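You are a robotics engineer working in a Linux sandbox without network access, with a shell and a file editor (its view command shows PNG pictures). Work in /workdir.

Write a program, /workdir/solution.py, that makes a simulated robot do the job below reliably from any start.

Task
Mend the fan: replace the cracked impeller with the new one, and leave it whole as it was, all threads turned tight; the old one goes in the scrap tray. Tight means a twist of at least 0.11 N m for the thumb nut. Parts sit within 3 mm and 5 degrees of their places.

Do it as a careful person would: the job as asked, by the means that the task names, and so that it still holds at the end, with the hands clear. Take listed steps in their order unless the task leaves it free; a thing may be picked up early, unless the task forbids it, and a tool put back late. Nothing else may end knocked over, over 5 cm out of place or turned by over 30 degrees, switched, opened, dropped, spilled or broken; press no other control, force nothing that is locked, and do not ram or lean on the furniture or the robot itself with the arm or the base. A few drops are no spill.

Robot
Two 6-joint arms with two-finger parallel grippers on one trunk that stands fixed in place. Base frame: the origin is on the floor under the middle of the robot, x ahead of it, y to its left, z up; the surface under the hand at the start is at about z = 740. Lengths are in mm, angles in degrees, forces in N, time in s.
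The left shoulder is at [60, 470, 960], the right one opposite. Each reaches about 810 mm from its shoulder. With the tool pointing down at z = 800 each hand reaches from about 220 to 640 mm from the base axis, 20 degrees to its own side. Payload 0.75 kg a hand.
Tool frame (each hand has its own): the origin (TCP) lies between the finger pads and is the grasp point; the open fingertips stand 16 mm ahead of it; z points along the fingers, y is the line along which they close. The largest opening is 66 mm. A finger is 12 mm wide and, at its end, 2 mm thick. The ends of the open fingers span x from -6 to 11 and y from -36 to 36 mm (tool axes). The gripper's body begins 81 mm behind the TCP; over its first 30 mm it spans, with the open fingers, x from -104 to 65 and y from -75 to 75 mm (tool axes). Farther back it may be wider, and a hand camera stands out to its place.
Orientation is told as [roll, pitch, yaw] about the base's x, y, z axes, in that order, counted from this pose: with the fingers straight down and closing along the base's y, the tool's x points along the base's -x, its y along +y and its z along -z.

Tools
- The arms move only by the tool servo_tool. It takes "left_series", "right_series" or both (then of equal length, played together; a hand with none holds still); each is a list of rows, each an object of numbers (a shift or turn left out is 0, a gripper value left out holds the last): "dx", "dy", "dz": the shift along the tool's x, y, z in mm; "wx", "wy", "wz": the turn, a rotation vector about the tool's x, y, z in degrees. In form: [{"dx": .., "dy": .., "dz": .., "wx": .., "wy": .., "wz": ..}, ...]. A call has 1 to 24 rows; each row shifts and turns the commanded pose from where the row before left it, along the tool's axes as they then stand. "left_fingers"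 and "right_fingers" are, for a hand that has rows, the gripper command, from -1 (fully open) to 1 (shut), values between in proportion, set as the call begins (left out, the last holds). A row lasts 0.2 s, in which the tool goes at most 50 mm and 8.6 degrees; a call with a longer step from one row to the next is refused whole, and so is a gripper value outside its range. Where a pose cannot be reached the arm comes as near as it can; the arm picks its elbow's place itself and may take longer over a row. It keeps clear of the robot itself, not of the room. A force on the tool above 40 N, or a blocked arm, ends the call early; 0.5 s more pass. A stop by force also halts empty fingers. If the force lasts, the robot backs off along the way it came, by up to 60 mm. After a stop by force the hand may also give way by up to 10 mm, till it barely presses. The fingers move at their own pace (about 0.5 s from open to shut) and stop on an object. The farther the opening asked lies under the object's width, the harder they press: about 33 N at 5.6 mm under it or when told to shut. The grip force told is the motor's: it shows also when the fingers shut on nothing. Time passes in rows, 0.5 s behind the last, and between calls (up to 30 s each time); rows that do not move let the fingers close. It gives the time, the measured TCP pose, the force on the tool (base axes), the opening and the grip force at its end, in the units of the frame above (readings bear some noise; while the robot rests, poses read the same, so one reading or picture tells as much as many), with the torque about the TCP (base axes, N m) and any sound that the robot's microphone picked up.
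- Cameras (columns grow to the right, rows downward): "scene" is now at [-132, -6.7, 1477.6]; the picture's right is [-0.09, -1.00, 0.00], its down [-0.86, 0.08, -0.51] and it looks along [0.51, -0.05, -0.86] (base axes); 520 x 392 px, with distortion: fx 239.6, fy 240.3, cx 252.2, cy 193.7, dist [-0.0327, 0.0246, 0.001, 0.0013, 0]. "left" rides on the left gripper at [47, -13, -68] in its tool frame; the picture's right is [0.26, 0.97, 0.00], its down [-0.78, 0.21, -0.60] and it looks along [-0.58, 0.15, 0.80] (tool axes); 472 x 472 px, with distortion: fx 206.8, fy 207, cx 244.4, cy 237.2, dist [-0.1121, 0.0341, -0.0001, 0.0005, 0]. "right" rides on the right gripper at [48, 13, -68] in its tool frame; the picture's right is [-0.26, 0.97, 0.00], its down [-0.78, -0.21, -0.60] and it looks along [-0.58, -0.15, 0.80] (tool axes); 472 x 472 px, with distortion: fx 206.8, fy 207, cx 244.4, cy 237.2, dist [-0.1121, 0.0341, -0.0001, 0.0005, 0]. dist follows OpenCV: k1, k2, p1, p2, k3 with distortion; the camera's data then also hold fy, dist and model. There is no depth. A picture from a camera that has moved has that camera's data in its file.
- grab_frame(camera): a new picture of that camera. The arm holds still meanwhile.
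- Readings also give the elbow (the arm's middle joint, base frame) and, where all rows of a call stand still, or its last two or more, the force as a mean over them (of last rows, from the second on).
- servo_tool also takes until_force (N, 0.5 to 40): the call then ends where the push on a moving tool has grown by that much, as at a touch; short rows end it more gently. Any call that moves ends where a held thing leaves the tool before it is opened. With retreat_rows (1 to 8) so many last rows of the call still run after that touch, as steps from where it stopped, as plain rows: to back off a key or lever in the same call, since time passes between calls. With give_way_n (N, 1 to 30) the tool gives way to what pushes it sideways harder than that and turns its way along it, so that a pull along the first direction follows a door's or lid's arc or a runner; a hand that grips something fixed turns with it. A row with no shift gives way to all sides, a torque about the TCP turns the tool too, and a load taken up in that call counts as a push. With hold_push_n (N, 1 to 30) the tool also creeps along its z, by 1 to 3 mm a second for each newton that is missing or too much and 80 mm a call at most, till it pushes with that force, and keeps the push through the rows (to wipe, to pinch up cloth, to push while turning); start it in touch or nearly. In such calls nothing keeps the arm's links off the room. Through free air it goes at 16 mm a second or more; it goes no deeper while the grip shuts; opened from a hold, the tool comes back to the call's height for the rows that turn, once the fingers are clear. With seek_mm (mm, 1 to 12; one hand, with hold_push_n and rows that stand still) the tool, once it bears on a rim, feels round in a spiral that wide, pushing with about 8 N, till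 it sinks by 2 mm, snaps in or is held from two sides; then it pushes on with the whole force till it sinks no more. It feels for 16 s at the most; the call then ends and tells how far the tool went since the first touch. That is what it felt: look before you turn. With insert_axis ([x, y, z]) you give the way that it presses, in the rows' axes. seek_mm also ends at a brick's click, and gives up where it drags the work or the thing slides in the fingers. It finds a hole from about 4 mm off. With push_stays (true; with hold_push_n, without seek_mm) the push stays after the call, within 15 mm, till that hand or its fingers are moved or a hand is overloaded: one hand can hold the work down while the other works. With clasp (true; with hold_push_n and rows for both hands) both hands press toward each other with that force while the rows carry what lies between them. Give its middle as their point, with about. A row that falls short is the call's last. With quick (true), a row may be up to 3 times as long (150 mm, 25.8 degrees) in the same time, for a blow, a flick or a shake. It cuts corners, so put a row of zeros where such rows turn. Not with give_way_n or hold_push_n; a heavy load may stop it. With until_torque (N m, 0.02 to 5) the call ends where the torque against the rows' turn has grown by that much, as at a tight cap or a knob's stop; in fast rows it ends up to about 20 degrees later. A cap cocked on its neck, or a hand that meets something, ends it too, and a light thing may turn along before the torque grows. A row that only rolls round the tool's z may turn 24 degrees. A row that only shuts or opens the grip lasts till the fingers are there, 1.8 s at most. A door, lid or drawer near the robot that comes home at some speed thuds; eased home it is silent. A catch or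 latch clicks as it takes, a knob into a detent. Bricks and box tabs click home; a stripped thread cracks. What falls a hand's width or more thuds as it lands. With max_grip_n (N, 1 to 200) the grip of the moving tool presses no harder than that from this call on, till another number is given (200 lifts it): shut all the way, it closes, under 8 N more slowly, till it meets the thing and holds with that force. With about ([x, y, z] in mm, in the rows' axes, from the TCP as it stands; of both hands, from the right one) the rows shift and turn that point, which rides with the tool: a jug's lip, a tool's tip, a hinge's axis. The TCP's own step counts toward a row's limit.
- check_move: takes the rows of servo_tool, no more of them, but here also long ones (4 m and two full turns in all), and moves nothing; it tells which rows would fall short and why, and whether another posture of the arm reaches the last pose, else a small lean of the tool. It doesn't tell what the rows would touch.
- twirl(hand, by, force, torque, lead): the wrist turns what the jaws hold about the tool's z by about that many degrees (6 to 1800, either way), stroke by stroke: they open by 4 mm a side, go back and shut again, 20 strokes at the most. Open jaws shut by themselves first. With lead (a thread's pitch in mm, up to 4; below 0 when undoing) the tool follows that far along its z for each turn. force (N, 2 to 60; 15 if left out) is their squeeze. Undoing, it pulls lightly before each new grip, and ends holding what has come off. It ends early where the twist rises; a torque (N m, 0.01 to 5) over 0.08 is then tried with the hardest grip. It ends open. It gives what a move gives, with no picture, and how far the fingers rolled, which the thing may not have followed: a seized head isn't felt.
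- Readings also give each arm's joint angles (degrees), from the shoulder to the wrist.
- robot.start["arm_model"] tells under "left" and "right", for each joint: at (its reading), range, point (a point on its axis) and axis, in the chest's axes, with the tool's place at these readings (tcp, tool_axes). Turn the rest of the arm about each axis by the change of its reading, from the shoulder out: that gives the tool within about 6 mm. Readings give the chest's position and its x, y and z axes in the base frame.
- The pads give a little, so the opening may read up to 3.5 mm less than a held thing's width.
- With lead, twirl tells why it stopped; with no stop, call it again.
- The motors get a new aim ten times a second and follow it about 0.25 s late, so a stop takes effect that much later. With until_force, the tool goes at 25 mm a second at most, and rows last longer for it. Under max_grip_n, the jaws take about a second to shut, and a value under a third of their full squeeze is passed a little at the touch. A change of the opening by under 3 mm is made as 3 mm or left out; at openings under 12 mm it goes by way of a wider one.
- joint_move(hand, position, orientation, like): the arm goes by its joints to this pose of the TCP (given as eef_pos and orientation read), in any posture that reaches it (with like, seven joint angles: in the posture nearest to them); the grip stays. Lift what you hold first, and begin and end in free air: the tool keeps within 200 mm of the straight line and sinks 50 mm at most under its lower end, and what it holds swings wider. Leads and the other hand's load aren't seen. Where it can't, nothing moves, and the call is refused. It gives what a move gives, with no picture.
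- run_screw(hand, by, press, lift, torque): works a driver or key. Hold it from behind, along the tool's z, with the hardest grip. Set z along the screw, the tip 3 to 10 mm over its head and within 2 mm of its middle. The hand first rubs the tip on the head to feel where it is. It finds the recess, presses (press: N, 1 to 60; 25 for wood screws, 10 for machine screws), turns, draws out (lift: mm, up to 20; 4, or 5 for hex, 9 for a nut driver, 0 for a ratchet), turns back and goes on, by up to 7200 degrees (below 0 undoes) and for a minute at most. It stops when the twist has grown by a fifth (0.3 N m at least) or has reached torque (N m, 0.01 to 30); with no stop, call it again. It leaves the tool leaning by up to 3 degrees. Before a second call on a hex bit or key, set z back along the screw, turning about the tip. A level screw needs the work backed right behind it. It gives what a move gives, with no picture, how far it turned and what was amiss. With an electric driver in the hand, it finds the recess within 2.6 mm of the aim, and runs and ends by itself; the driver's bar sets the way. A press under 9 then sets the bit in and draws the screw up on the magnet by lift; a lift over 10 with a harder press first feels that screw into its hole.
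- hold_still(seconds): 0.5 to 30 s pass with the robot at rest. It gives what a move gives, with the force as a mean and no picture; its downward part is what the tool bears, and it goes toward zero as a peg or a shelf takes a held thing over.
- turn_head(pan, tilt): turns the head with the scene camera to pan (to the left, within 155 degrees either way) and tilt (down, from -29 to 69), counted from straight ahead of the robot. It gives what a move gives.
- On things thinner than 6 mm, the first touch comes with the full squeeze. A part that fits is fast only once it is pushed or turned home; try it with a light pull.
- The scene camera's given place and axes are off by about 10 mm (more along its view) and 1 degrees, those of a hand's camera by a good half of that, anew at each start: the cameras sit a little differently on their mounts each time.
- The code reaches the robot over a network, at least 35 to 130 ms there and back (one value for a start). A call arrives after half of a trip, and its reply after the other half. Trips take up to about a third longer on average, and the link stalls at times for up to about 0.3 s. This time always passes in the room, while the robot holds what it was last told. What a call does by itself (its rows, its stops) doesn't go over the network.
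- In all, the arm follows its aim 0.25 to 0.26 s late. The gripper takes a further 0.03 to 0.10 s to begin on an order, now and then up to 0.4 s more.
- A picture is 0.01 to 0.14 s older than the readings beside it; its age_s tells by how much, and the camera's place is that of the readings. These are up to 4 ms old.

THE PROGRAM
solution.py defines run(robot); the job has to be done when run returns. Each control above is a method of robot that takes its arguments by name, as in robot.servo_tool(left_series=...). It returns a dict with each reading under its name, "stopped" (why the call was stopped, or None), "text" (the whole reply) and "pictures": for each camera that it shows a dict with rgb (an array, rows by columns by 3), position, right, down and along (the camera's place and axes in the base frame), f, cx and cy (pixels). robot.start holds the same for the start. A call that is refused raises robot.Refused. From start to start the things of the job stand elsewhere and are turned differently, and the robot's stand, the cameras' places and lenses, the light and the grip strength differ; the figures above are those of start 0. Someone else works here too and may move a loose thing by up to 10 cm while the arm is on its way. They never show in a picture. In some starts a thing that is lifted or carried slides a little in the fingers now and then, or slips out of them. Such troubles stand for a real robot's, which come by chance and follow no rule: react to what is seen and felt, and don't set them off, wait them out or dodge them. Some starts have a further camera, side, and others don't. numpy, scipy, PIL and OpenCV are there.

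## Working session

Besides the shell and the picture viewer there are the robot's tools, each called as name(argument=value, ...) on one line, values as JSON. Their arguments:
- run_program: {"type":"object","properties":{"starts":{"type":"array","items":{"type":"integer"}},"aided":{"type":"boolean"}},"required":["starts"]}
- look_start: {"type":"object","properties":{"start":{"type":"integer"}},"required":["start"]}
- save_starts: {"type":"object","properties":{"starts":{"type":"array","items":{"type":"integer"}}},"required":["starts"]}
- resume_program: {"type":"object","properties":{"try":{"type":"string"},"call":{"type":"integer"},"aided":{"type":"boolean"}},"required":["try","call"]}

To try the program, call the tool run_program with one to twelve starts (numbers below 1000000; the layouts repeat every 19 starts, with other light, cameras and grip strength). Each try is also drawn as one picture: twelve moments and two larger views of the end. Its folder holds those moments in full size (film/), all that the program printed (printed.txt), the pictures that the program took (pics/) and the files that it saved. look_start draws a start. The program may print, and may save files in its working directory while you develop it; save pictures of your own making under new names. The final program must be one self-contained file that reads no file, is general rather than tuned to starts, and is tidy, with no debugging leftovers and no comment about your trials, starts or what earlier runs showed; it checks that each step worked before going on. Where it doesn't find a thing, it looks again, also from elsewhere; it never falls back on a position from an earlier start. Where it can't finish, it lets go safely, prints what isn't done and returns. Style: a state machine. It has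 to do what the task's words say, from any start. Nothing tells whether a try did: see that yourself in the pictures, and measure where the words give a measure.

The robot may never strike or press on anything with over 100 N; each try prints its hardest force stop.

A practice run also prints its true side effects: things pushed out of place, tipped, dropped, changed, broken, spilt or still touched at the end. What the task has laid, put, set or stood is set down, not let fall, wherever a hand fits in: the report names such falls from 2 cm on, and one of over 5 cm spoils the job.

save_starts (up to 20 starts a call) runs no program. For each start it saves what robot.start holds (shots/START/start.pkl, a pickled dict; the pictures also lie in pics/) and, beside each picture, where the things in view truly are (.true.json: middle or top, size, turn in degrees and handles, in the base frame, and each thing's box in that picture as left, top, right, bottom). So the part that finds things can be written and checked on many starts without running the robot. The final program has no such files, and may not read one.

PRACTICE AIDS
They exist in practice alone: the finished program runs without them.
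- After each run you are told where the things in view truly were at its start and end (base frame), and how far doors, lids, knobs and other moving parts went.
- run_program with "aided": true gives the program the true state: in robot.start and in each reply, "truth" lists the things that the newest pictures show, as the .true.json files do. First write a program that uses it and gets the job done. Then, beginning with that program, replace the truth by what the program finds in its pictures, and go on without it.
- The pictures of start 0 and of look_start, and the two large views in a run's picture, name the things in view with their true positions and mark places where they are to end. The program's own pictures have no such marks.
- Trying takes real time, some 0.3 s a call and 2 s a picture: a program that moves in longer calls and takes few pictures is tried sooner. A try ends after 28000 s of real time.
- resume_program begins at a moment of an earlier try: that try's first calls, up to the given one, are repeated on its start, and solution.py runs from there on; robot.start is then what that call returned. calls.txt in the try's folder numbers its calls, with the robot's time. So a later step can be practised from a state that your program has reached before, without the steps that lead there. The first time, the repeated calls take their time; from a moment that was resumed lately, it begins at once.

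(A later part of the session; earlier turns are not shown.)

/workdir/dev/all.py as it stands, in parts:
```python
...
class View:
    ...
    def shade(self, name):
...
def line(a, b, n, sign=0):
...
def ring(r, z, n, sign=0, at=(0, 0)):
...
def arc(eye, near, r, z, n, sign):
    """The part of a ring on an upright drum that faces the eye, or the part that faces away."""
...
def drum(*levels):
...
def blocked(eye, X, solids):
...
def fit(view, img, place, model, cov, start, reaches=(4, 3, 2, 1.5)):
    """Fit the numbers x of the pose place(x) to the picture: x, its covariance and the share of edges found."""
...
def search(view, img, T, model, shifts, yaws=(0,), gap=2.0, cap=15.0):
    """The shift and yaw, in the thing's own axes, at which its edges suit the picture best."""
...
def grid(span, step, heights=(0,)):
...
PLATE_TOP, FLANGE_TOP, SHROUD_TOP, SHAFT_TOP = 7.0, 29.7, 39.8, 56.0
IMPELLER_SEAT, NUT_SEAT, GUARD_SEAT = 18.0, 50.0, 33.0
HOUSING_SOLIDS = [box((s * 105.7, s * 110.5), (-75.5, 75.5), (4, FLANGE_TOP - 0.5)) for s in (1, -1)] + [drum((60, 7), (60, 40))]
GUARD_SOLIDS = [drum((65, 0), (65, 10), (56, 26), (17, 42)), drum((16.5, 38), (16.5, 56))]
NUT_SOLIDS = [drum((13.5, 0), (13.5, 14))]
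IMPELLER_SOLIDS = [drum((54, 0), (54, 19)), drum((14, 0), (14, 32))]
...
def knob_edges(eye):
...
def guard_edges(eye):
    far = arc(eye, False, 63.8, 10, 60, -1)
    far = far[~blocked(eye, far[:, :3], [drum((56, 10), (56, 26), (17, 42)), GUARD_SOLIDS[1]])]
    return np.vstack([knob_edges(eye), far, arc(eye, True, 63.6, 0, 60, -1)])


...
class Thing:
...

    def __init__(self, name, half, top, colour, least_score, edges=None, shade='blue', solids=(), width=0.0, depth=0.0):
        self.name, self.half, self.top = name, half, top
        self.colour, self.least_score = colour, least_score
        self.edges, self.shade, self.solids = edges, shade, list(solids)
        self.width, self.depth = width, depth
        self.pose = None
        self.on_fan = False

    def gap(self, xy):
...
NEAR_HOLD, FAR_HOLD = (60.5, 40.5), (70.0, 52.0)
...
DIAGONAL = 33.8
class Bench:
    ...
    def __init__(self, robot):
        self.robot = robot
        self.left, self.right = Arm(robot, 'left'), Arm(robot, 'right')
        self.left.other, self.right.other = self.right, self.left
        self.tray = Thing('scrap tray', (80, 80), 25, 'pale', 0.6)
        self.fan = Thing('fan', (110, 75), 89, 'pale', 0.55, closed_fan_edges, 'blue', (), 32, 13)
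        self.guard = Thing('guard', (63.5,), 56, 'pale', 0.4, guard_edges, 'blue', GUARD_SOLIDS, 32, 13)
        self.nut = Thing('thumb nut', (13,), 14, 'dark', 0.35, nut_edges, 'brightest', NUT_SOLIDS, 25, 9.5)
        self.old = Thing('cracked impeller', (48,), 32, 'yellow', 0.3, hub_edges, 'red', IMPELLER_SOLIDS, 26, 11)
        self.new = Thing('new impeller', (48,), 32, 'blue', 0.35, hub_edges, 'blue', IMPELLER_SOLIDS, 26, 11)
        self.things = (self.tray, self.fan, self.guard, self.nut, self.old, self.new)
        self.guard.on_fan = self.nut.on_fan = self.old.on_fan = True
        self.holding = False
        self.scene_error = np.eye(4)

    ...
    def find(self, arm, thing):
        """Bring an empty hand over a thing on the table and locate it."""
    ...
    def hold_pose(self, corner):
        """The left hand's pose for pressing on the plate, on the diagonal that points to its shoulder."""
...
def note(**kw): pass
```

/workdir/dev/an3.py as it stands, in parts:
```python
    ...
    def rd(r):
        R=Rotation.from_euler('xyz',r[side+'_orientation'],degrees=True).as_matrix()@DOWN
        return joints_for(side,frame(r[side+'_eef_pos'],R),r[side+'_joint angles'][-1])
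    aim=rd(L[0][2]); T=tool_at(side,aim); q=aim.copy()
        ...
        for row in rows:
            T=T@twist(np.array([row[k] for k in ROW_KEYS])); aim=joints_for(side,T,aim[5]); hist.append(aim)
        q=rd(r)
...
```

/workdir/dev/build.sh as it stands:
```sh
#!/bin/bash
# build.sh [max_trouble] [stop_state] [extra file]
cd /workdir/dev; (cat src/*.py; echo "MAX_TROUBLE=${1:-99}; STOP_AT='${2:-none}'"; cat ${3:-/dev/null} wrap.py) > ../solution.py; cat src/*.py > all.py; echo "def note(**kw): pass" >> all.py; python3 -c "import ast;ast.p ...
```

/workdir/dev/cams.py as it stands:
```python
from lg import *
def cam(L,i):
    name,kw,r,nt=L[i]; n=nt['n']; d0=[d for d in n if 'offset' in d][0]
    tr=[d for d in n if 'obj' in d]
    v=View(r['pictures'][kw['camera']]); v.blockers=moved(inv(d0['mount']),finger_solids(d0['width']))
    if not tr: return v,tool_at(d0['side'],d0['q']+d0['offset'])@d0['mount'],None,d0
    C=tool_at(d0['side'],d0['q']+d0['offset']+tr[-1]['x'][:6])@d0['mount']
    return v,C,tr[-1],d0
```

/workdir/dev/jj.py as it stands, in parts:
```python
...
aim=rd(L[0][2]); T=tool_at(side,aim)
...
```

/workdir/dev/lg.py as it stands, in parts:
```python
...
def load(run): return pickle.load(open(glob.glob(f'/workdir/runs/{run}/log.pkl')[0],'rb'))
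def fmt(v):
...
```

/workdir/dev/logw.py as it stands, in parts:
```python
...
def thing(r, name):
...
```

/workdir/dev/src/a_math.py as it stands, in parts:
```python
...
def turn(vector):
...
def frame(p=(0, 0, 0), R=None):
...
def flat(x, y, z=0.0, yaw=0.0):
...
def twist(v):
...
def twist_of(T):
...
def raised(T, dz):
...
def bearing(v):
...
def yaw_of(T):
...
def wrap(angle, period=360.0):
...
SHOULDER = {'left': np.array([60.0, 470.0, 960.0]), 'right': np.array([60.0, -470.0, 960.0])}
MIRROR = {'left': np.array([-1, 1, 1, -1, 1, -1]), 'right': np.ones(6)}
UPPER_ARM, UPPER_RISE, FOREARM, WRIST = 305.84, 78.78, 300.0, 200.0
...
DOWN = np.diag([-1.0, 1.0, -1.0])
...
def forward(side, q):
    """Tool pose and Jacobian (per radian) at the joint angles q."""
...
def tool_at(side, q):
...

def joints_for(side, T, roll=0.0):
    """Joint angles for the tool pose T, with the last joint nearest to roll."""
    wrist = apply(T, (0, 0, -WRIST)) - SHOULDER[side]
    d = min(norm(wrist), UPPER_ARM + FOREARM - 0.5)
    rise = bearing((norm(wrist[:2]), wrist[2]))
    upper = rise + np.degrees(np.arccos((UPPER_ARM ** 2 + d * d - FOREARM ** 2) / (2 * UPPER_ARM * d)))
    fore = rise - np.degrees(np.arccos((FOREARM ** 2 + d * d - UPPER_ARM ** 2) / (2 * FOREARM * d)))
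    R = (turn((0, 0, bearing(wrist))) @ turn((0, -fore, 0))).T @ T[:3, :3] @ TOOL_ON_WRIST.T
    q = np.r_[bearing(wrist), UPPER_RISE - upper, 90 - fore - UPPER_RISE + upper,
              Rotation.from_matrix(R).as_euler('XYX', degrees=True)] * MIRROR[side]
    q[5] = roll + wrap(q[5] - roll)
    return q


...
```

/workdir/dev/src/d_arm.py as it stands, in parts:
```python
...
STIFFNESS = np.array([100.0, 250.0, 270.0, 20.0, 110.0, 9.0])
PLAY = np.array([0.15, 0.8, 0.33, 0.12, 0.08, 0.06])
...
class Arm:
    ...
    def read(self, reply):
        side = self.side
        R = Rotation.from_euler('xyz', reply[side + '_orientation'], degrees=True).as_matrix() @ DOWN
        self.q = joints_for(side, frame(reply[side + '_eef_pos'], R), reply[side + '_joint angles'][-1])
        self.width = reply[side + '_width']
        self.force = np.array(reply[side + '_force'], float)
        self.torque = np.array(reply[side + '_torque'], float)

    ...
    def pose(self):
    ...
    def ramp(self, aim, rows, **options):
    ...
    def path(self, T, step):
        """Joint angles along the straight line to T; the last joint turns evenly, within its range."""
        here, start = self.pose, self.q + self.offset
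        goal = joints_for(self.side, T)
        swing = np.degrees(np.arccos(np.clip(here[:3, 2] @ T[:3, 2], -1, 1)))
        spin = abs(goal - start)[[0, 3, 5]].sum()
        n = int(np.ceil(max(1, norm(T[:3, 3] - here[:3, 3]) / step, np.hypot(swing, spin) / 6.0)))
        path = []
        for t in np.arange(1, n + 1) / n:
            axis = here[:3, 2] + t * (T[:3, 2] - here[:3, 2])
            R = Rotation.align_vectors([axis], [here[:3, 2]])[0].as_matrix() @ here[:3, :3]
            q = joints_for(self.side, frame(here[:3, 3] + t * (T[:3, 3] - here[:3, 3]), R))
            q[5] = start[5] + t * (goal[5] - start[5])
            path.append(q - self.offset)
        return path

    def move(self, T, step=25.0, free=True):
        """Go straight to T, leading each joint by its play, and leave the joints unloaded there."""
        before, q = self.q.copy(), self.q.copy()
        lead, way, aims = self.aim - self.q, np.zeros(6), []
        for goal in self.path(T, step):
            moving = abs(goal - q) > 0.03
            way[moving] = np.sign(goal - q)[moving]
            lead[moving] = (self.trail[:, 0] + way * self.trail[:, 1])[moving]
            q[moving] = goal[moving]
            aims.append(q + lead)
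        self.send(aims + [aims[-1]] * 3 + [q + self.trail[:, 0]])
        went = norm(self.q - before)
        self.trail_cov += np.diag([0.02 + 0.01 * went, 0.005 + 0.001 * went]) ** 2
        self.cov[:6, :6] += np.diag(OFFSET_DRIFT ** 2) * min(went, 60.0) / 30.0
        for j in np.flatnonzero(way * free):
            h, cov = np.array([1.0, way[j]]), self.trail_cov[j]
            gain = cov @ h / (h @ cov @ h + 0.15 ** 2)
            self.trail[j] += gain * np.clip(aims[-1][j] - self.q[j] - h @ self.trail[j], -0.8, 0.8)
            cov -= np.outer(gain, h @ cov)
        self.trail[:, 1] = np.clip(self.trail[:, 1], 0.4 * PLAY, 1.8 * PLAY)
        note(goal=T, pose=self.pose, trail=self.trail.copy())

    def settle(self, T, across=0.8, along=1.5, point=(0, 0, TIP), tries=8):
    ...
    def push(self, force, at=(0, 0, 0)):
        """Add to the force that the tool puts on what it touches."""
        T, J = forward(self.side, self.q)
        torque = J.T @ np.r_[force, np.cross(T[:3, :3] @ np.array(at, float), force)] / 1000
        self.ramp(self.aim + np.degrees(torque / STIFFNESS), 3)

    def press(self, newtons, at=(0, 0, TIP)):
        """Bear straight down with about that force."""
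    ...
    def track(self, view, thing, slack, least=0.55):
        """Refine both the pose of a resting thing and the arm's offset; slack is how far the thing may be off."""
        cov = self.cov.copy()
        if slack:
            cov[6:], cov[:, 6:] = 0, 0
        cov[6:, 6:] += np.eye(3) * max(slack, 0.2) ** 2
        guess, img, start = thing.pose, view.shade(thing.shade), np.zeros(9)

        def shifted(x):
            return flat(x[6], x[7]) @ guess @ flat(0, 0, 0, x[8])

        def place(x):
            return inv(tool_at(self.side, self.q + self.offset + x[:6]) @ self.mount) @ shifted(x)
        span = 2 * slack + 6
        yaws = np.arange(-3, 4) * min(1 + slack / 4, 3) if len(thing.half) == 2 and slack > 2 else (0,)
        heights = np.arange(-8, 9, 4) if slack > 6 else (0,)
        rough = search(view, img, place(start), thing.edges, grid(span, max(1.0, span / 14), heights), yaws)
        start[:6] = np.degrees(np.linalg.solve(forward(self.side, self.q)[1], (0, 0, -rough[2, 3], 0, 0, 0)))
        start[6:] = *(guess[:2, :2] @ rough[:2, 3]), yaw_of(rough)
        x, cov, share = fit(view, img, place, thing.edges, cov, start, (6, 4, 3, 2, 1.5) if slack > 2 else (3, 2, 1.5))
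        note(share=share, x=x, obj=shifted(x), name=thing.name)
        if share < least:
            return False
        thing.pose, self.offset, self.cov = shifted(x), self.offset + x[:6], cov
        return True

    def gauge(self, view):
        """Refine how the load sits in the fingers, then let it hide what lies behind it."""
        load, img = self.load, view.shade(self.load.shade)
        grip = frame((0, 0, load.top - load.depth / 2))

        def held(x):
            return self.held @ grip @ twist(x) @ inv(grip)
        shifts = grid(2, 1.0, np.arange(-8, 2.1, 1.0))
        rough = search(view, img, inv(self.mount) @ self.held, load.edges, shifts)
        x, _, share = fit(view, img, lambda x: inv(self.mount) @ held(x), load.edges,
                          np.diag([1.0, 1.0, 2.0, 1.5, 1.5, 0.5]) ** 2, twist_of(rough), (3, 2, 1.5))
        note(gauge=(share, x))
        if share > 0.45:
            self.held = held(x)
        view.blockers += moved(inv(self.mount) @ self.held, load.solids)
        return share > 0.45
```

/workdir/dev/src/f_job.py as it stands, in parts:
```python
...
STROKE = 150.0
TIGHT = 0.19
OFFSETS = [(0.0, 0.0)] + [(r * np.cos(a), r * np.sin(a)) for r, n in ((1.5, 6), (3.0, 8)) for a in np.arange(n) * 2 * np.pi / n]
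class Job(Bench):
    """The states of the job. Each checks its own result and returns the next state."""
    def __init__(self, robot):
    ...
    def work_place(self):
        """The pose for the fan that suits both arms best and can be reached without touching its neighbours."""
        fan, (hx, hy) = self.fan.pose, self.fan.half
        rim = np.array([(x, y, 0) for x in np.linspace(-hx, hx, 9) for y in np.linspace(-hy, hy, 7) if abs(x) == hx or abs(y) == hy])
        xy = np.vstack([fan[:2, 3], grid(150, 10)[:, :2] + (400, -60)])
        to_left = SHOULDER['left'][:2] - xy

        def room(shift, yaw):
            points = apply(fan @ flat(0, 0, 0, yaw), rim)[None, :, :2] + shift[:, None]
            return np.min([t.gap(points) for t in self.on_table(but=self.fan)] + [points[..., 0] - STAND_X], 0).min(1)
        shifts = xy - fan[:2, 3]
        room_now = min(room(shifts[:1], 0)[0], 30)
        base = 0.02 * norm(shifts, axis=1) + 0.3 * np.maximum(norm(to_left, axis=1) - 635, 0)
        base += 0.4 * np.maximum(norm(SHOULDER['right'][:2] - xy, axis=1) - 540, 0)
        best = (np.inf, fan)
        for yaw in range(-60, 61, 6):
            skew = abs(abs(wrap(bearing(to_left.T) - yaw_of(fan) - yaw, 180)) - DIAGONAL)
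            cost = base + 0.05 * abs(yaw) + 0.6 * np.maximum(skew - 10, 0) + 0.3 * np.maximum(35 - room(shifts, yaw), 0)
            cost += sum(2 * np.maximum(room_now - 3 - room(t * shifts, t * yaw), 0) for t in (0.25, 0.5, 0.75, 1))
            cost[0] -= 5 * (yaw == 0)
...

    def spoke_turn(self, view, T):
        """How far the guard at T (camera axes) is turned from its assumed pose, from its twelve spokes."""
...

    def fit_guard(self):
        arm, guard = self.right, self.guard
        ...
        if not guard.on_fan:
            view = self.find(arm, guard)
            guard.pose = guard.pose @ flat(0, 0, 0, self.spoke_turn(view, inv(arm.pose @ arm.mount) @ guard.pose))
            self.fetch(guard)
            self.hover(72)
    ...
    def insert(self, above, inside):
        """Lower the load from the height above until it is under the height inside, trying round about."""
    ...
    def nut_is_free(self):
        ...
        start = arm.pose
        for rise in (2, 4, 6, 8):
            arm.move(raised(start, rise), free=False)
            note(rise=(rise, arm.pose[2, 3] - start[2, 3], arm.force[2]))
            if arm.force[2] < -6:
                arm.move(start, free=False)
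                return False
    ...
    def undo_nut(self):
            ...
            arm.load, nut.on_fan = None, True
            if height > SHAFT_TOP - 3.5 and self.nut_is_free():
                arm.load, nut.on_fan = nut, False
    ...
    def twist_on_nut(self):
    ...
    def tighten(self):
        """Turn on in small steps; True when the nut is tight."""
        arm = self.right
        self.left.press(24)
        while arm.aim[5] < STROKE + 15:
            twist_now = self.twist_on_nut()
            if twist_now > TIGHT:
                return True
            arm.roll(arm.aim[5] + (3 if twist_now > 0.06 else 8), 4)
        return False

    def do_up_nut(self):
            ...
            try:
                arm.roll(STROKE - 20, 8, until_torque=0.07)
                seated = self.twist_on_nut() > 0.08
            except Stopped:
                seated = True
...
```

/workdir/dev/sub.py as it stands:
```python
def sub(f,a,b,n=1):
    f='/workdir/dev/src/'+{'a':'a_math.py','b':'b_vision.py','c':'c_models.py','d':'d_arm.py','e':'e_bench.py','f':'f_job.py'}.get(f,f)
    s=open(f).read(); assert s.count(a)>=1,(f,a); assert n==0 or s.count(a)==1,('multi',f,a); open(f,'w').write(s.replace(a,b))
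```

```bash
cd /workdir/dev && python3 lg.py 018_start2 188 200 a cracked | cut -c1-200; python3 jj.py 018_start2 188 200 left | cut -c1-200; echo; python3 lg.py 018_start3 50 57 a | cut -c1-200;  python3 jj.py 018_start3 1 57 right | tail -3 | cut -c1-200
```

```text
188 l13 F[ 2.  -0.4 -0.4] w0.0 goal=(454.8 290.3 930.5 y155.5) pose=(451.8 288.8 928.9 y155.1)   eller:403,-76,774,y-105,t0
189 l4 [447.8 292.  930.5] F[ 0.4  1.  -1.3] w66.1    eller:403,-76,774,y-105,t0
190 L spot=(scrap tray 0.97 (448.0 309.0 740.0 y30.0)) eller:403,-76,774,y-105,t0
191 l19 F[-0.4  1.   0.2] w66.1 goal=(406.5 -72.9 889.3 y122.5) pose=(405.9 -73.6 890.7 y122.7)   eller:403,-76,774,y-105,t0
192 L spot=(fan 0.80 (403.0 -87.0 740.0 y75.0)) share=1.00 obj=(402.9 -79.8 740.0 y74.5) eller:403,-76,774,y-105,t0
193 l10 F[-2.4  5.9 -0.8] w66.1 goal=(401.4 -77.3 827.4 y122.0) pose=(401.8 -76.4 824.3 y122.0)   eller:403,-76,774,y-105,t0
194 l4 [405.1 -69.7 825.3] F[ 3.6 -5.2  0.2] w46.1    eller:403,-76,774,y-105,t0
195 L share=1.00 obj=(402.8 -80.0 740.0 y74.5) eller:403,-76,774,y-105,t0
196 l6 F[ 0.7 -1.6 -1. ] w46.1 goal=(401.3 -77.5 811.4 y121.9) pose=(402.3 -78.5 808.8 y121.7)   eller:403,-76,774,y-105,t0
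197 l5 F[-2.9  5.3 -1.5] w46.1 goal=(401.3 -77.5 802.8 y121.9) pose=(401.0 -76.3 803.2 y121.8)   eller:403,-76,774,y-105,t0
198 l5 F[ 0.5 -0.9 -0.2] w46.1 goal=(401.3 -77.5 796.8 y121.9) pose=(402.4 -79.1 801.2 y121.8)   eller:403,-76,774,y-105,t0
199 l5 F[-1.1 -0.2  0. ] w46.1 goal=(401.3 -77.5 796.8 y121.9) pose=(402.8 -78.7 801.0 y121.7)   eller:403,-76,774,y-105,t0
200 l5 F[-1.2  0.6 -0.8] w46.1 goal=(401.3 -77.5 796.8 y121.9) pose=(402.4 -78.4 800.7 y121.7) trouble=the fingers landed on something at the cracked impeller   eller:403,-76,774,y-105,t0
188 q [24.52 17.56 91.45  0.28 72.1  -1.66] led [ 0.19  0.8  -1.32 -0.8   0.63  0.45] end [ 0.27  0.05 -0.85 -0.59  0.59  0.35] bias [ 0.27  0.05 -0.84] play [0.09 0.75 0.47] str 463
189 q [24.53 17.56 91.43  0.28 72.22 -1.66] led [ 0.27  0.05 -0.83 -0.58  0.48  0.34] end [ 0.27  0.05 -0.83 -0.58  0.48  0.34] bias  play  str 463
191 q [57.73 50.98 43.63 -0.95 64.68 -0.5 ] led [ 0.2   0.5  -0.43 -0.35 -0.19  0.04] end [ 0.11 -0.25  0.05 -0.14 -0.22 -0.06] bias [ 0.14 -0.23 -0.08] play [0.07 0.75 0.46] str 582
193 q [57.73 56.2  45.9  -1.19 59.48 -0.51] led [ 0.04  0.27  0.32  0.49 -0.13 -0.46] end [ 0.11 -0.48 -0.15  0.28 -0.1  -0.35] bias [ 0.12 -0.37 -0.12] play [0.08 0.74 0.44] str 578
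194 q [57.69 56.31 45.68 -1.06 59.19 -0.61] led [ 0.14 -0.59  0.08  0.14  0.18 -0.25] end [ 0.14 -0.59  0.08  0.14  0.18 -0.25] bias  play  str 579
196 q [57.72 57.73 46.02 -0.86 57.52 -0.94] led [ 0.23 -0.21  0.93  0.29 -0.1  -0.12] end [ 0.15 -0.95  0.49  0.07 -0.07 -0.01] bias [ 0.13 -0.6   0.07] play [0.09 0.74 0.56] str 578
197 q [57.72 57.67 47.19 -0.92 56.72 -0.8 ] led [ 0.14  0.32  0.38  0.13 -0.3  -0.02] end [ 0.13 -0.42 -0.17  0.13 -0.27 -0.09] bias [ 0.13 -0.6   0.07] play [0.09 0.74 0.56] str 576
198 q [57.72 57.95 47.23 -0.78 55.5  -0.86] led [ 0.13  0.55 -0.59  0.21  0.23  0.04] end [ 0.13 -0.19 -0.03 -0.    0.26 -0.03] bias [ 0.13 -0.6   0.07] play [0.09 0.74 0.56] str 576
199 q [57.72 57.94 47.29 -0.98 55.45 -0.84] led [ 0.14  0.56 -0.65 -0.02  0.35  0.02] end [ 0.14 -0.18 -0.09  0.2   0.32 -0.05] bias [ 0.13 -0.6   0.07] play [0.09 0.74 0.56] str 576
200 q [57.74 58.09 46.97 -0.99 55.91 -0.83] led [ 0.23  0.4  -0.33  0.42 -0.11  0.  ] end [ 0.14 -0.34  0.23  0.21 -0.14 -0.07] bias [ 0.13 -0.6   0.07] play [0.09 0.74 0.56] str 577

50 l8 F[ 0.7 -1.5 -1. ] w0.0 goal=(313.7 51.6 769.3 y-35.2) pose=(315.0 51.5 770.0 y-35.3)   
51 l8 F[ 1.2 -0.2 -0.3] w0.0 goal=(313.7 51.6 767.0 y-35.2) pose=(313.1 52.5 766.3 y-35.6)   
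52 l7 F[0.4 0.  0.2] w0.0 goal=(313.7 51.6 764.0 y-35.2) pose=(315.9 53.2 764.1 y-36.0)   
53 l17 F[-0.6  1.9  1.2] w0.0 goal=(313.7 51.6 761.0 y-35.2) pose=(315.7 44.2 768.0 y-35.2)   
54 l24 [318.6  51.8 765.9] F[-0.1  2.2  5.5] w0.0    
55 l24 [312.6  45.6 766.8] F[-1.2 -0.3  0.7] w0.0    
56 l11 F[-0.3 -1.7 -3.1] w0.0 goal=(313.7 51.6 761.0 y-35.2) pose=(305.9 41.1 765.8 y-94.4) trouble=row 1 steps farther than a row can; nothing moved   
3 q [ -2.3  -11.37 127.48   2.42  44.56  -3.42] led [ 0.14  0.43 -0.27 -1.33  0.24  0.79] end [ 0.29 -0.37 -0.6  -1.45  0.32  0.85] bias [ 0.28 -0.35 -0.59] play [0.15 0.79 0.32] str 320
```

```bash
cd /workdir/dev && python3 - <<'E'
from lg import *
L=load('018_start3')
for s in('left','right'): print([j['range'] for j in L[0][2]['arm_model'][s]['joints']] if 'joints' in L[0][2]['arm_model'][s] else L[0][2]['arm_model'][s])
for i in range(44,57):
    if L[i][0]=='servo_tool': print(i,L[i][2]['left_joint angles'])
E
cat > plan.py <<'E'
from lg import *
LAY=[(441,-162,-146,499,-401,470,188,-116),(473,-42,-67,517,-302,384,333,0),(406,-72,-103,605,-328,441,309,0),(446,49,-111,456,-224,530,404,0),(495,-95,-83,547,-339,447,286,0),(443,14,-87,565,-234,575,282,0),(468,30,-112,575,-250,604,289,0),(387,-54,-92,433,-250,334,189,0),(438,-104,-89,582,-300,429,329,0),(455,49,-98,500,-195,640,318,0),(500,-101,-141,677,-335,550,296,0),(400,-93,-115,437,-385,563,350,0),(374,-190,-81,568,-211,548,204,0),(439,70,-30,431,-270,333,370,0),(454,-349,-154,693,-312,602,185,0),(426,72,-26,539,-150,580,411,0),(411,90,-85,419,-212,319,452,0),(427,-79,-122,442,-333,366,198,0),(393,106,-54,503,-133,511,441,0)]
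import json
class R: pass
for k,l in enumerate(LAY):
    r=R(); r.start=pickle.load(open(f'/workdir/shots/{k}/start.pkl','rb')); j=Job(r)
    ty=[t['yaw'] for f in glob.glob(f'/workdir/shots/{k}/pics/*.true.json') for t in (lambda d: d if isinstance(d,list) else d.get('things',d.get('truth',[])))(json.load(open(f))) if 'scrap' in t['name']]
    j.fan.pose=flat(l[0],l[1],740,l[2]); j.new.pose=flat(l[3],l[4],740); j.tray.pose=flat(l[5],l[6],740,ty[0] if ty else 0)
    g=j.work_place(); tl=SHOULDER['left'][:2]-g[:2,3]
    j.fan.pose=g
    q=[joints_for('left',j.hold_pose(c))[3:].round() for c in (NEAR_HOLD,FAR_HOLD)]
    print(k,fmt(g),'turn',round(wrap(yaw_of(g)-l[2])),'dL',round(norm(tl)),'dR',round(norm(SHOULDER['right'][:2]-g[:2,3])),'skew',round(abs(wrap(bearing(tl)-yaw_of(g),180))-DIAGONAL),'gap new',round(j.fan.gap(j.new.pose[:2,3])-50),*q)
E
python3 plan.py
```

```text
{'at': [38.67, 14.28, 0.01, 85.55, 0.01, 81.13, 38.44], 'range': [[-175.0, 175.0], [-104.0, 70.0], [0.0, 0.0], [2.0, 178.0], [-175.0, 175.0], [-105.0, 126.0], [-175.0, 175.0]], 'point': [[60.0, 470.0, -48.1], [60.0, 470.0, 0.0], [60.0, 470.0, 0.0], [162.9, 387.7, 276.0], [316.7, 264.6, 241.9], [393.6, 203.0, 224.8], [392.2, 204.1, 120.0]], 'axis': [[0.0, 0.0, -1.0], [0.6248, 0.7808, 0.0], [0.0, 0.0, 0.0], [0.6248, 0.7808, 0.0], [-0.7693, 0.6156, 0.1709], [0.6248, 0.7808, -0.0003], [0.0133, -0.0103, 0.9999]], 'slides': [False, False, False, False, False, False, False], 'tcp': [391.1, 205.1, 25.1], 'tool_axes': [[-0.9999, 0.0031, 0.0126], [0.0033, 0.9999, 0.0103], [-0.0125, 0.0103, -0.9999]]}
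{'at': [53.94, 25.52, 0.0, 63.76, 0.02, 91.68, 53.56], 'range': [[-175.0, 175.0], [-104.0, 70.0], [0.0, 0.0], [2.0, 178.0], [-175.0, 175.0], [-105.0, 126.0], [-175.0, 175.0]], 'point': [[60.0, -470.0, -48.0], [60.0, -470.0, 0.0], [60.0, -470.0, 0.0], [167.7, -322.1, 245.1], [285.4, -160.4, 247.5], [344.3, -79.5, 248.8], [343.2, -81.0, 144.1]], 'axis': [[0.0, 0.0, 1.0], [-0.8084, 0.5886, 0.0], [0.0, 0.0, 0.0], [-0.8084, 0.5886, 0.0], [0.5885, 0.8084, 0.0124], [-0.8084, 0.5886, 0.0004], [-0.0103, -0.0135, -0.9999]], 'slides': [False, False, False, False, False, False, False], 'tcp': [342.3, -82.2, 49.1], 'tool_axes': [[-0.9999, -0.0058, 0.0096], [-0.006, 0.9999, -0.0134], [-0.0095, -0.0135, -0.9999]]}
44 [58.3, 15.8, 0.0, 112.4, -0.4, 16.4, -159.1]
45 [58.3, 15.8, 0.0, 112.5, 0.2, 16.4, -159.3]
47 [58.5, 23.3, 0.0, 119.8, -6.2, 2.6, -155.7]
48 [58.4, 30.4, 0.0, 115.5, -11.0, 0.3, -151.7]
49 [58.6, 31.7, 0.0, 113.7, -11.7, 0.6, -150.6]
50 [58.5, 31.7, 0.0, 113.6, -12.1, 0.0, -150.4]
51 [58.5, 32.1, 0.0, 113.5, -13.0, 0.2, -149.5]
52 [58.6, 32.5, 0.0, 113.5, -14.2, 0.0, -148.8]
53 [58.5, 32.7, 0.0, 113.3, -17.1, -0.4, -145.6]
54 [58.3, 32.7, 0.0, 113.4, -7.0, -0.2, -134.7]
55 [58.6, 32.8, 0.0, 113.3, -66.0, -1.9, -159.6]
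56 [58.7, 32.9, 0.0, 113.4, -68.3, -2.0, -143.8]
0 (370.0 -80.0 740.0 y-104.0) turn 42 dL 631 dR 498 skew 10 gap new 163 [  -1.    9. -159.] [  -1.    7. -159.]
1 (410.0 -60.0 740.0 y-85.0) turn -18 dL 635 dR 539 skew -5 gap new 91 [  -0.   10. -159.] [  -1.    8. -159.]
2 (406.0 -72.0 740.0 y-103.0) turn 0 dL 643 dR 527 skew 12 gap new 150 [  -0.   11. -159.] [  -1.    9. -159.]
3 (360.0 -30.0 740.0 y-99.0) turn 12 dL 583 dR 533 skew 6 gap new 33 [  -2.    2. -157.] [ -37.    0. -123.]
4 (410.0 -60.0 740.0 y-83.0) turn 0 dL 635 dR 539 skew -7 gap new 136 [  -0.   10. -159.] [  -1.    8. -159.]
5 (380.0 -40.0 740.0 y-87.0) turn 0 dL 602 dR 536 skew -5 gap new 87 [  -1.    5. -159.] [  -2.    3. -158.]
6 (410.0 -60.0 740.0 y-100.0) turn 12 dL 635 dR 539 skew 10 gap new 80 [  -0.   10. -159.] [  -1.    8. -159.]
7 (387.0 -54.0 740.0 y-92.0) turn 0 dL 618 dR 529 skew 0 gap new 34 [  -1.    7. -159.] [  -1.    5. -159.]
8 (410.0 -60.0 740.0 y-89.0) turn 0 dL 635 dR 539 skew -1 gap new 112 [  -0.   10. -159.] [  -1.    7. -159.]
9 (370.0 -30.0 740.0 y-98.0) turn 0 dL 588 dR 538 skew 6 gap new 34 [  -2.    3. -158.] [  -6.    1. -154.]
10 (410.0 -60.0 740.0 y-99.0) turn 42 dL 635 dR 539 skew 9 gap new 211 [  -0.   10. -159.] [  -1.    7. -159.]
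11 (380.0 -70.0 740.0 y-103.0) turn 12 dL 628 dR 512 skew 10 gap new 141 [  -1.    9. -159.] [  -1.    6. -159.]
12 (350.0 -90.0 740.0 y-87.0) turn -6 dL 631 dR 478 skew -9 gap new 88 [  -1.    9. -159.] [  -1.    7. -159.]
13 (370.0 -30.0 740.0 y-30.0) turn 0 dL 588 dR 538 skew -6 gap new 70 [  -2.    3. -158.] [  -5.    1. -154.]
14 (390.0 -70.0 740.0 y164.0) turn -42 dL 633 dR 519 skew 9 gap new 209 [  -0.    9. -159.] [  -1.    7. -159.]
15 (370.0 -30.0 740.0 y-26.0) turn 0 dL 588 dR 538 skew -2 gap new 45 [  -2.    3. -158.] [  -6.    1. -154.]
16 (340.0 -10.0 740.0 y-85.0) turn 0 dL 556 dR 539 skew -9 gap new 48 [-176.    2.   17.] [-178.    3.   18.]
17 (410.0 -60.0 740.0 y-98.0) turn 24 dL 635 dR 539 skew 8 gap new 106 [  -0.   10. -159.] [  -1.    7. -159.]
18 (340.0 -10.0 740.0 y-90.0) turn -36 dL 556 dR 539 skew -4 gap new 39 [-177.    2.   17.] [-178.    3.   19.]
```

```bash
cd /workdir/dev && sed -i "s/for run in \[.*\]:/for run in ['018_start0','018_start1','018_start2','018_start4','018_start5']:/; /^for d in D:/,\$d" an3.py && cat >> an3.py <<'E'
from collections import defaultdict
S=defaultdict(list)
for d in D:
    if d[9]: S[d[0],d[1]].append(d)
for k,ds in S.items():
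    out=[]
    for j in range(6):
        A=[];y=[]
        for d in ds:
            dq=d[4][j]-d[3][j]; led=d[5][j]-d[4][j]; end=d[6][j]-d[4][j]
            way=np.sign(d[5][j]-d[6][j])
            if abs(dq)>0.3 and way==np.sign(dq) and abs(d[7][1])<4 and abs(d[4][4])>12:
                A.append((1,way)); y.append(led-(end+np.degrees(d[7][j]/STIFFNESS[j])))
        A=np.array(A);y=np.array(y); s=np.linalg.lstsq(A,y,rcond=None)[0]; out.append(f"{s[0]:5.2f}±{s[1]:.2f}({(y-A@s).std():.2f})")
    print(k[0][-6:],k[1][0],*out)
E
python3 an3.py
```

```text
start0 l  0.13±0.13(0.00)  0.42±0.42(0.00) -0.21±0.21(0.00) -0.07±0.07(0.00) -0.13±0.13(0.00) -0.16±0.16(0.00)
start0 r  0.03±0.14(0.14) -0.11±0.88(0.25) -0.07±0.44(0.20) -0.04±0.23(0.27) -0.02±0.03(0.29) -0.03±0.10(0.14)
start1 l  0.06±0.22(0.01)  0.37±0.37(0.05)  0.01±0.30(0.11)  0.02±0.15(0.10) -0.05±-0.01(0.03)  0.11±0.09(0.09)
start1 r -0.01±0.12(0.12) -0.07±0.84(0.15)  0.00±0.28(0.20)  0.02±0.18(0.28)  0.10±0.20(0.27) -0.07±0.11(0.11)
start2 l -0.06±0.07(0.16) -0.07±0.76(0.10) -0.09±0.42(0.15) -0.04±0.08(0.04) -0.07±0.12(0.21)  0.05±-0.01(0.16)
start2 r -0.09±0.04(0.09) -0.04±0.76(0.11) -0.02±0.39(0.15) -0.04±0.23(0.23)  0.03±0.09(0.26) -0.09±-0.01(0.17)
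start4 l -0.04±0.14(0.09) -0.12±0.84(0.14) -0.09±0.49(0.14) -0.06±0.18(0.20) -0.02±0.11(0.18)  0.05±0.07(0.21)
start4 r -0.00±0.09(0.11) -0.09±0.81(0.19) -0.04±0.37(0.22)  0.12±0.04(0.23)  0.03±0.04(0.29) -0.00±0.09(0.19)
start5 l  0.16±0.23(0.05) -0.23±0.95(0.18) -0.09±0.32(0.22)  0.30±-0.06(0.14)  0.09±0.11(0.35) -0.01±0.12(0.06)
start5 r  0.16±0.19(0.07) -0.06±0.78(0.09) -0.04±0.28(0.15)  0.08±0.01(0.23)  0.04±0.12(0.26) -0.05±0.07(0.04)
```

```bash
cd /workdir/dev && python3 - <<'E'
from sub import sub
sub('a','''def joints_for(side, T, roll=0.0):
    """Joint angles for the tool pose T, with the last joint nearest to roll."""
''','''def joints_for(side, T, told=None):
    """Joint angles for the tool pose T. A straight wrist leaves the fourth open: it is as told, or else near zero."""
''')
sub('a','''    q = np.r_[bearing(wrist), UPPER_RISE - upper, 90 - fore - UPPER_RISE + upper,
              Rotation.from_matrix(R).as_euler('XYX', degrees=True)] * MIRROR[side]
    q[5] = roll + wrap(q[5] - roll)
    return q
''','''    spin = bearing((R[2, 0] ** 2 + 4e-4, -R[1, 0] * R[2, 0])) if told is None else told * MIRROR[side][3]
    R = turn((-spin, 0, 0)) @ R
    bend = bearing((R[0, 0], -R[2, 0]))
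    roll = bearing((turn((0, -bend, 0)) @ R)[1:, 1])
    return np.array([bearing(wrist), UPPER_RISE - upper, 90 - fore - UPPER_RISE + upper, spin, bend, roll]) * MIRROR[side]
''')
sub('d',"reply[side + '_joint angles'][-1])","reply[side + '_joint angles'][4])")
sub('d','''        goal = joints_for(self.side, T)
        swing''','''        goal, slip = joints_for(self.side, T), start - joints_for(self.side, here)
        swing''')
sub('d','''            q = joints_for(self.side, frame(here[:3, 3] + t * (T[:3, 3] - here[:3, 3]), R))
''','''            q = joints_for(self.side, frame(here[:3, 3] + t * (T[:3, 3] - here[:3, 3]), R)) + (1 - t) * slip
''')
sub('d','''        for j in np.flatnonzero(way * free):
            h, cov = np.array([1.0, way[j]]), self.trail_cov[j]
            gain = cov @ h / (h @ cov @ h + 0.15 ** 2)
            self.trail[j] += gain * np.clip(aims[-1][j] - self.q[j] - h @ self.trail[j], -0.8, 0.8)
            cov -= np.outer(gain, h @ cov)
        self.trail[:, 1] = np.clip(self.trail[:, 1], 0.4 * PLAY, 1.8 * PLAY)
        note(goal=T, pose=self.pose, trail=self.trail.copy())
''','''        felt = np.r_[self.force + (0, 0, self.load.weight if self.load else 0), 1000 * self.torque]
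        for j, sag in enumerate(self.aim - self.q + self.strain(felt)):
            self.learn(j, 0, sag, 0.25)
            if free and way[j]:
                self.learn(j, way[j], aims[-1][j] - self.q[j], 0.2)
        note(goal=T, pose=self.pose, trail=self.trail.copy())

    def strain(self, wrench):
        """How far each joint yields to a force and a torque (N mm) at the TCP."""
        return np.degrees(forward(self.side, self.q)[1].T @ wrench / 1000 / STIFFNESS)

    def learn(self, joint, way, lag, noise):
        h, cov, trail = np.array([1.0, way]), self.trail_cov[joint], self.trail[joint]
        gain = cov @ h / (h @ cov @ h + noise ** 2)
        trail += gain * np.clip(lag - h @ trail, -0.8, 0.8)
        trail[1] = np.clip(trail[1], 0.4 * PLAY[joint], 1.8 * PLAY[joint])
        cov -= np.outer(gain, h @ cov)
''')
sub('d','''        T, J = forward(self.side, self.q)
        torque = J.T @ np.r_[force, np.cross(T[:3, :3] @ np.array(at, float), force)] / 1000
        self.ramp(self.aim + np.degrees(torque / STIFFNESS), 3)
''','''        self.ramp(self.aim + self.strain(np.r_[force, np.cross(self.pose[:3, :3] @ np.array(at, float), force)]), 3)
''')
sub('d',"np.diag([0.02 + 0.01 * went, 0.005 + 0.001 * went]) ** 2","np.diag([0.04 + 0.01 * went, 0.005 + 0.001 * went]) ** 2")
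sub('d',"""        yaws = np.arange(-3, 4) * min(1 + slack / 4, 3) if len(thing.half) == 2 and slack > 2 else (0,)
""","""        yaws = thing.yaws if slack > 3 else (0,)
""")
sub('d',"np.diag([1.0, 1.0, 2.0, 1.5, 1.5, 0.5]) ** 2","np.diag([1.0, 1.0, 2.0, 1.5, 1.5, 1.5]) ** 2")
sub('c',"drum((65, 0), (65, 10), (56, 26), (17, 42))","drum((65, 0), (65, 10), (56, 31), (17, 42))")
sub('c','''    far = arc(eye, False, 63.8, 10, 60, -1)
    far = far[~blocked(eye, far[:, :3], [drum((56, 10), (56, 26), (17, 42)), GUARD_SOLIDS[1]])]
    return np.vstack([knob_edges(eye), far, arc(eye, True, 63.6, 0, 60, -1)])
''','''    far = arc(eye, False, 63.8, 10, 60, 0)
    far = far[~blocked(eye, far[:, :3], GUARD_DOME)]
    wires = GUARD_WIRES[~blocked(eye, GUARD_WIRES[:, :3], GUARD_SOLIDS[1:])]
    side = np.cross(wires[:, 3:6], wires[:, :3] - eye)
    side = np.c_[1.1 * side / norm(side, axis=1)[:, None], np.zeros((len(side), 4))]
    return np.vstack([knob_edges(eye), far, arc(eye, True, 63.6, 0, 60, 0), wires + side, wires - side])
''')
sub('c','''NUT_SOLIDS = ''','''GUARD_DOME = [drum((56, 10), (56, 31), (17, 42))]
GUARD_WIRES = np.vstack([ring(r, z, 24)[1::2] for r, z in ((27.3, 36.5), (39.2, 33.1), (52.1, 30.0))]
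                        + [line((*33 * way, 34.7), (*46 * way, 31.0), 2) for way in ring(1, 0, 12)[:, :2]])
NUT_SOLIDS = ''')
sub('c','''    def __init__(self, name, half, top, colour, least_score, edges=None, shade='blue', solids=(), width=0.0, depth=0.0):
        self.name, self.half, self.top = name, half, top
        self.colour, self.least_score = colour, least_score
        self.edges, self.shade, self.solids = edges, shade, list(solids)
        self.width, self.depth = width, depth
''','''    def __init__(self, name, half, top, colour, least_score, edges=None, shade='blue', solids=(), width=0.0, depth=0.0,
                 yaws=(0,), weight=0.0):
        self.name, self.half, self.top, self.weight = name, half, top, weight
        self.colour, self.least_score = colour, least_score
        self.edges, self.shade, self.solids, self.yaws = edges, shade, list(solids), yaws
        self.width, self.depth = width, depth
''')
sub('e',"closed_fan_edges, 'blue', (), 32, 13)","closed_fan_edges, 'blue', (), 32, 13, range(-9, 10, 3), 4.0)")
sub('e',"GUARD_SOLIDS, 32, 13)","GUARD_SOLIDS, 32, 13, range(-15, 15, 3), 0.5)")
s=open('src/f_job.py').read(); a=s.index('    def spoke_turn'); b=s.index('    def fit_guard'); open('src/f_job.py','w').write(s[:a]+s[b:])
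sub('f','''            view = self.find(arm, guard)
            guard.pose = guard.pose @ flat(0, 0, 0, self.spoke_turn(view, inv(arm.pose @ arm.mount) @ guard.pose))
''','''            self.find(arm, guard)
''')
sub('f',"0.3 * np.maximum(norm(to_left, axis=1) - 635, 0)","0.3 * np.maximum(abs(norm(to_left, axis=1) - 620) - 15, 0)")
sub('f','''        for rise in (2, 4, 6, 8):
            arm.move(raised(start, rise), free=False)
            note(rise=(rise, arm.pose[2, 3] - start[2, 3], arm.force[2]))
            if arm.force[2] < -6:
''','''        for rise, least in ((6, 1.0), (9, 3.0), (12, 6.5)):
            arm.move(raised(start, rise), free=False)
            note(rise=(rise, arm.pose[2, 3] - start[2, 3], arm.force[2]))
            if arm.pose[2, 3] < start[2, 3] + least:
''')
sub('f',"height > SHAFT_TOP - 3.5 and","height > SHAFT_TOP - 2.2 and")
sub('f','''        """Turn on in small steps; True when the nut is tight."""
        arm = self.right
        self.left.press(24)
        while arm.aim[5] < STROKE + 15:
            twist_now = self.twist_on_nut()
            if twist_now > TIGHT:
                return True
            arm.roll(arm.aim[5] + (3 if twist_now > 0.06 else 8), 4)
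        return False
''','''        """Turn on in small steps; True when the nut is tight."""
        self.left.press(24)
        for _ in range(8):
            self.right.roll(self.right.aim[5] + 2)
            if self.right.torque[2] > 0.8 * TIGHT and self.twist_on_nut() > TIGHT:
                return True
        return False
''')
sub('f','''                arm.roll(STROKE - 20, 8, until_torque=0.07)
                seated = self.twist_on_nut() > 0.08
''','''                arm.roll(STROKE - 10, 12 if height > NUT_SEAT + 2.2 else 4, until_torque=0.07)
                seated = arm.torque[2] > 0.08
''')
sub('f',"TIGHT = 0.19","TIGHT = 0.2")
E
sed -i "s/r\[side+'_joint angles'\]\[-1\])/r[side+'_joint angles'][4])/; s/aim=joints_for(side,T,aim\[5\])/aim=joints_for(side,T)/" jj.py an3.py
./build.sh 1; python3 - <<'E'
import os; os.chdir('/workdir/dev')
import sys; sys.path.insert(0,'.')
from cams import *
worst=0
for run in ('018_start3','018_start4'):
  for name,kw,r,nt in load(run):
    if name=='servo_tool':
        for side in('left','right'):
            R=Rotation.from_euler('xyz',r[side+'_orientation'],degrees=True).as_matrix()@DOWN; T=frame(r[side+'_eef_pos'],R)
            q=joints_for(side,T,r[side+'_joint angles'][4]); e=twist_of(inv(T)@tool_at(side,q)); d=abs(q-np.delete(r[side+'_joint angles'],2))
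            worst=np.maximum(worst,np.r_[norm(e[:3]),norm(e[3:]),d, norm(twist_of(inv(T)@tool_at(side,joints_for(side,T)))[:3])])
np.set_printoptions(precision=2); print(worst)
E
python3 plan.py | cut -c1-100
```

```text
[0.49 0.14 0.13 0.18 0.23 0.   0.27 0.19 4.06]
0 (370.0 -80.0 740.0 y-104.0) turn 42 dL 631 dR 498 skew 10 gap new 163 [  -0.    9. -159.] [  -1.  
1 (410.0 -60.0 740.0 y-85.0) turn -18 dL 635 dR 539 skew -5 gap new 91 [  -0.   10. -159.] [  -1.   
2 (406.0 -72.0 740.0 y-103.0) turn 0 dL 643 dR 527 skew 12 gap new 150 [  -0.   11. -159.] [  -1.   
3 (390.0 -40.0 740.0 y-81.0) turn 30 dL 607 dR 542 skew -10 gap new 32 [  -1.    6. -159.] [  -1.   
4 (410.0 -60.0 740.0 y-83.0) turn 0 dL 635 dR 539 skew -7 gap new 136 [  -0.   10. -159.] [  -1.    
5 (410.0 -60.0 740.0 y-87.0) turn 0 dL 635 dR 539 skew -3 gap new 51 [  -0.   10. -159.] [  -1.    7
6 (410.0 -60.0 740.0 y-100.0) turn 12 dL 635 dR 539 skew 10 gap new 80 [  -0.   10. -159.] [  -1.   
7 (387.0 -54.0 740.0 y-92.0) turn 0 dL 618 dR 529 skew 0 gap new 34 [  -1.    7. -159.] [  -1.    5.
8 (410.0 -60.0 740.0 y-89.0) turn 0 dL 635 dR 539 skew -1 gap new 112 [  -0.   10. -159.] [  -1.    
9 (360.0 -60.0 740.0 y-104.0) turn -6 dL 609 dR 508 skew 10 gap new 44 [  -1.    6. -159.] [  -1.   
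10 (410.0 -60.0 740.0 y-99.0) turn 42 dL 635 dR 539 skew 9 gap new 211 [  -0.   10. -159.] [  -1.   
11 (380.0 -70.0 740.0 y-103.0) turn 12 dL 628 dR 512 skew 10 gap new 141 [  -1.    9. -159.] [  -1. 
12 (350.0 -90.0 740.0 y-87.0) turn -6 dL 631 dR 478 skew -9 gap new 88 [  -1.    9. -159.] [  -1.   
13 (390.0 -50.0 740.0 y-30.0) turn 0 dL 616 dR 534 skew -6 gap new 51 [  -1.    7. -159.] [  -1.    
14 (390.0 -70.0 740.0 y164.0) turn -42 dL 633 dR 519 skew 9 gap new 209 [  -0.    9. -159.] [  -1.  
15 (370.0 -50.0 740.0 y-26.0) turn 0 dL 605 dR 522 skew -1 gap new 36 [  -1.    5. -159.] [  -1.    
16 (370.0 -30.0 740.0 y-85.0) turn 0 dL 588 dR 538 skew -7 gap new 26 [  -2.    3. -158.] [  -2.    
17 (410.0 -60.0 740.0 y-98.0) turn 24 dL 635 dR 539 skew 8 gap new 106 [  -0.   10. -159.] [  -1.   
18 (310.0 -90.0 740.0 y-90.0) turn -36 dL 613 dR 455 skew -10 gap new 68 [  -1.    6. -159.] [  -1. 
```

```bash
cd /workdir/dev && python3 - <<'E'
from sub import sub
sub('a','''def joints_for(side, T, told=None):
    """Joint angles for the tool pose T. A straight wrist leaves the fourth open: it is as told, or else near zero."""
''','''def joints_for(side, T, fourth=0.0):
    """Joint angles for the tool pose T; where a straight wrist leaves the fourth open, it stays near the one given."""
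''')
sub('a','''    spin = bearing((R[2, 0] ** 2 + 4e-4, -R[1, 0] * R[2, 0])) if told is None else told * MIRROR[side][3]
''','''    spin = fourth * MIRROR[side][3]
    _, aside, under = turn((-spin, 0, 0)) @ R[:, 0]
    spin += bearing((under ** 2 + 4e-4, -aside * under))
''')
E
./build.sh 1; python3 - <<'E'
import os; os.chdir('/workdir/dev')
import sys; sys.path.insert(0,'.')
from cams import *
worst=0
for run in ('018_start3','018_start4'):
  for name,kw,r,nt in load(run):
    if name=='servo_tool':
        for side in('left','right'):
            R=Rotation.from_euler('xyz',r[side+'_orientation'],degrees=True).as_matrix()@DOWN; T=frame(r[side+'_eef_pos'],R)
            q=joints_for(side,T,r[side+'_joint angles'][4]); e=twist_of(inv(T)@tool_at(side,q)); d=abs(q-np.delete(r[side+'_joint angles'],2))
            worst=np.maximum(worst,np.r_[norm(e[:3]),norm(e[3:]),d])
np.set_printoptions(precision=2); print(worst)
# guard gauge offline
L=load('018_start4')
import lg
fits=[]
lg.note=lambda **kw: fits.append(kw)
for i in (498,501,506):
    v,C,tr,d0=cam(L,i); T=inv(C)@tr['obj']; img=v.shade('blue')
    rough=search(v,img,T,guard_edges,grid(10,1),range(-15,15,3))
    x,_,sh=fit(v,img,lambda x:T@twist(x),guard_edges,np.diag([3,3,3,1,1,5.])**2,twist_of(rough)); print(i,twist_of(rough),x,sh)
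H=inv(d0['mount'])@inv(C@inv(d0['mount']))@tr['obj']
v,_,_,d1=cam(L,512); img=v.shade('blue')
rough=search(v,img,H,guard_edges,grid(2,1.0,np.arange(-8,2.1,1.)),range(-15,15,3)); x,_,sh=fit(v,img,lambda x:H@twist(x),guard_edges,np.diag([2,2,3,1.5,1.5,5.])**2,twist_of(rough),(3,2,1.5)); print(twist_of(rough),x,sh)
E
```

```text
[0.29 0.08 0.13 0.18 0.23 1.98 0.27 1.99]
498 [0. 0. 0. 0. 0. 0.] [ 0.01 -0.01 -0.1  -0.01 -0.06 -0.36] 0.8704663212435233
501 [0. 0. 0. 0. 0. 0.] [ 0.02 -0.11 -0.31 -0.21 -0.1   0.26] 0.8491620111731844
506 [0. 0. 0. 0. 0. 0.] [-0.02 -0.01  0.12  0.04  0.01  0.26] 0.7551020408163265
[0. 0. 0. 0. 0. 0.] [ 0.03 -0.19  0.04 -0.06 -0.1  -0.39] 0.6893939393939394
```

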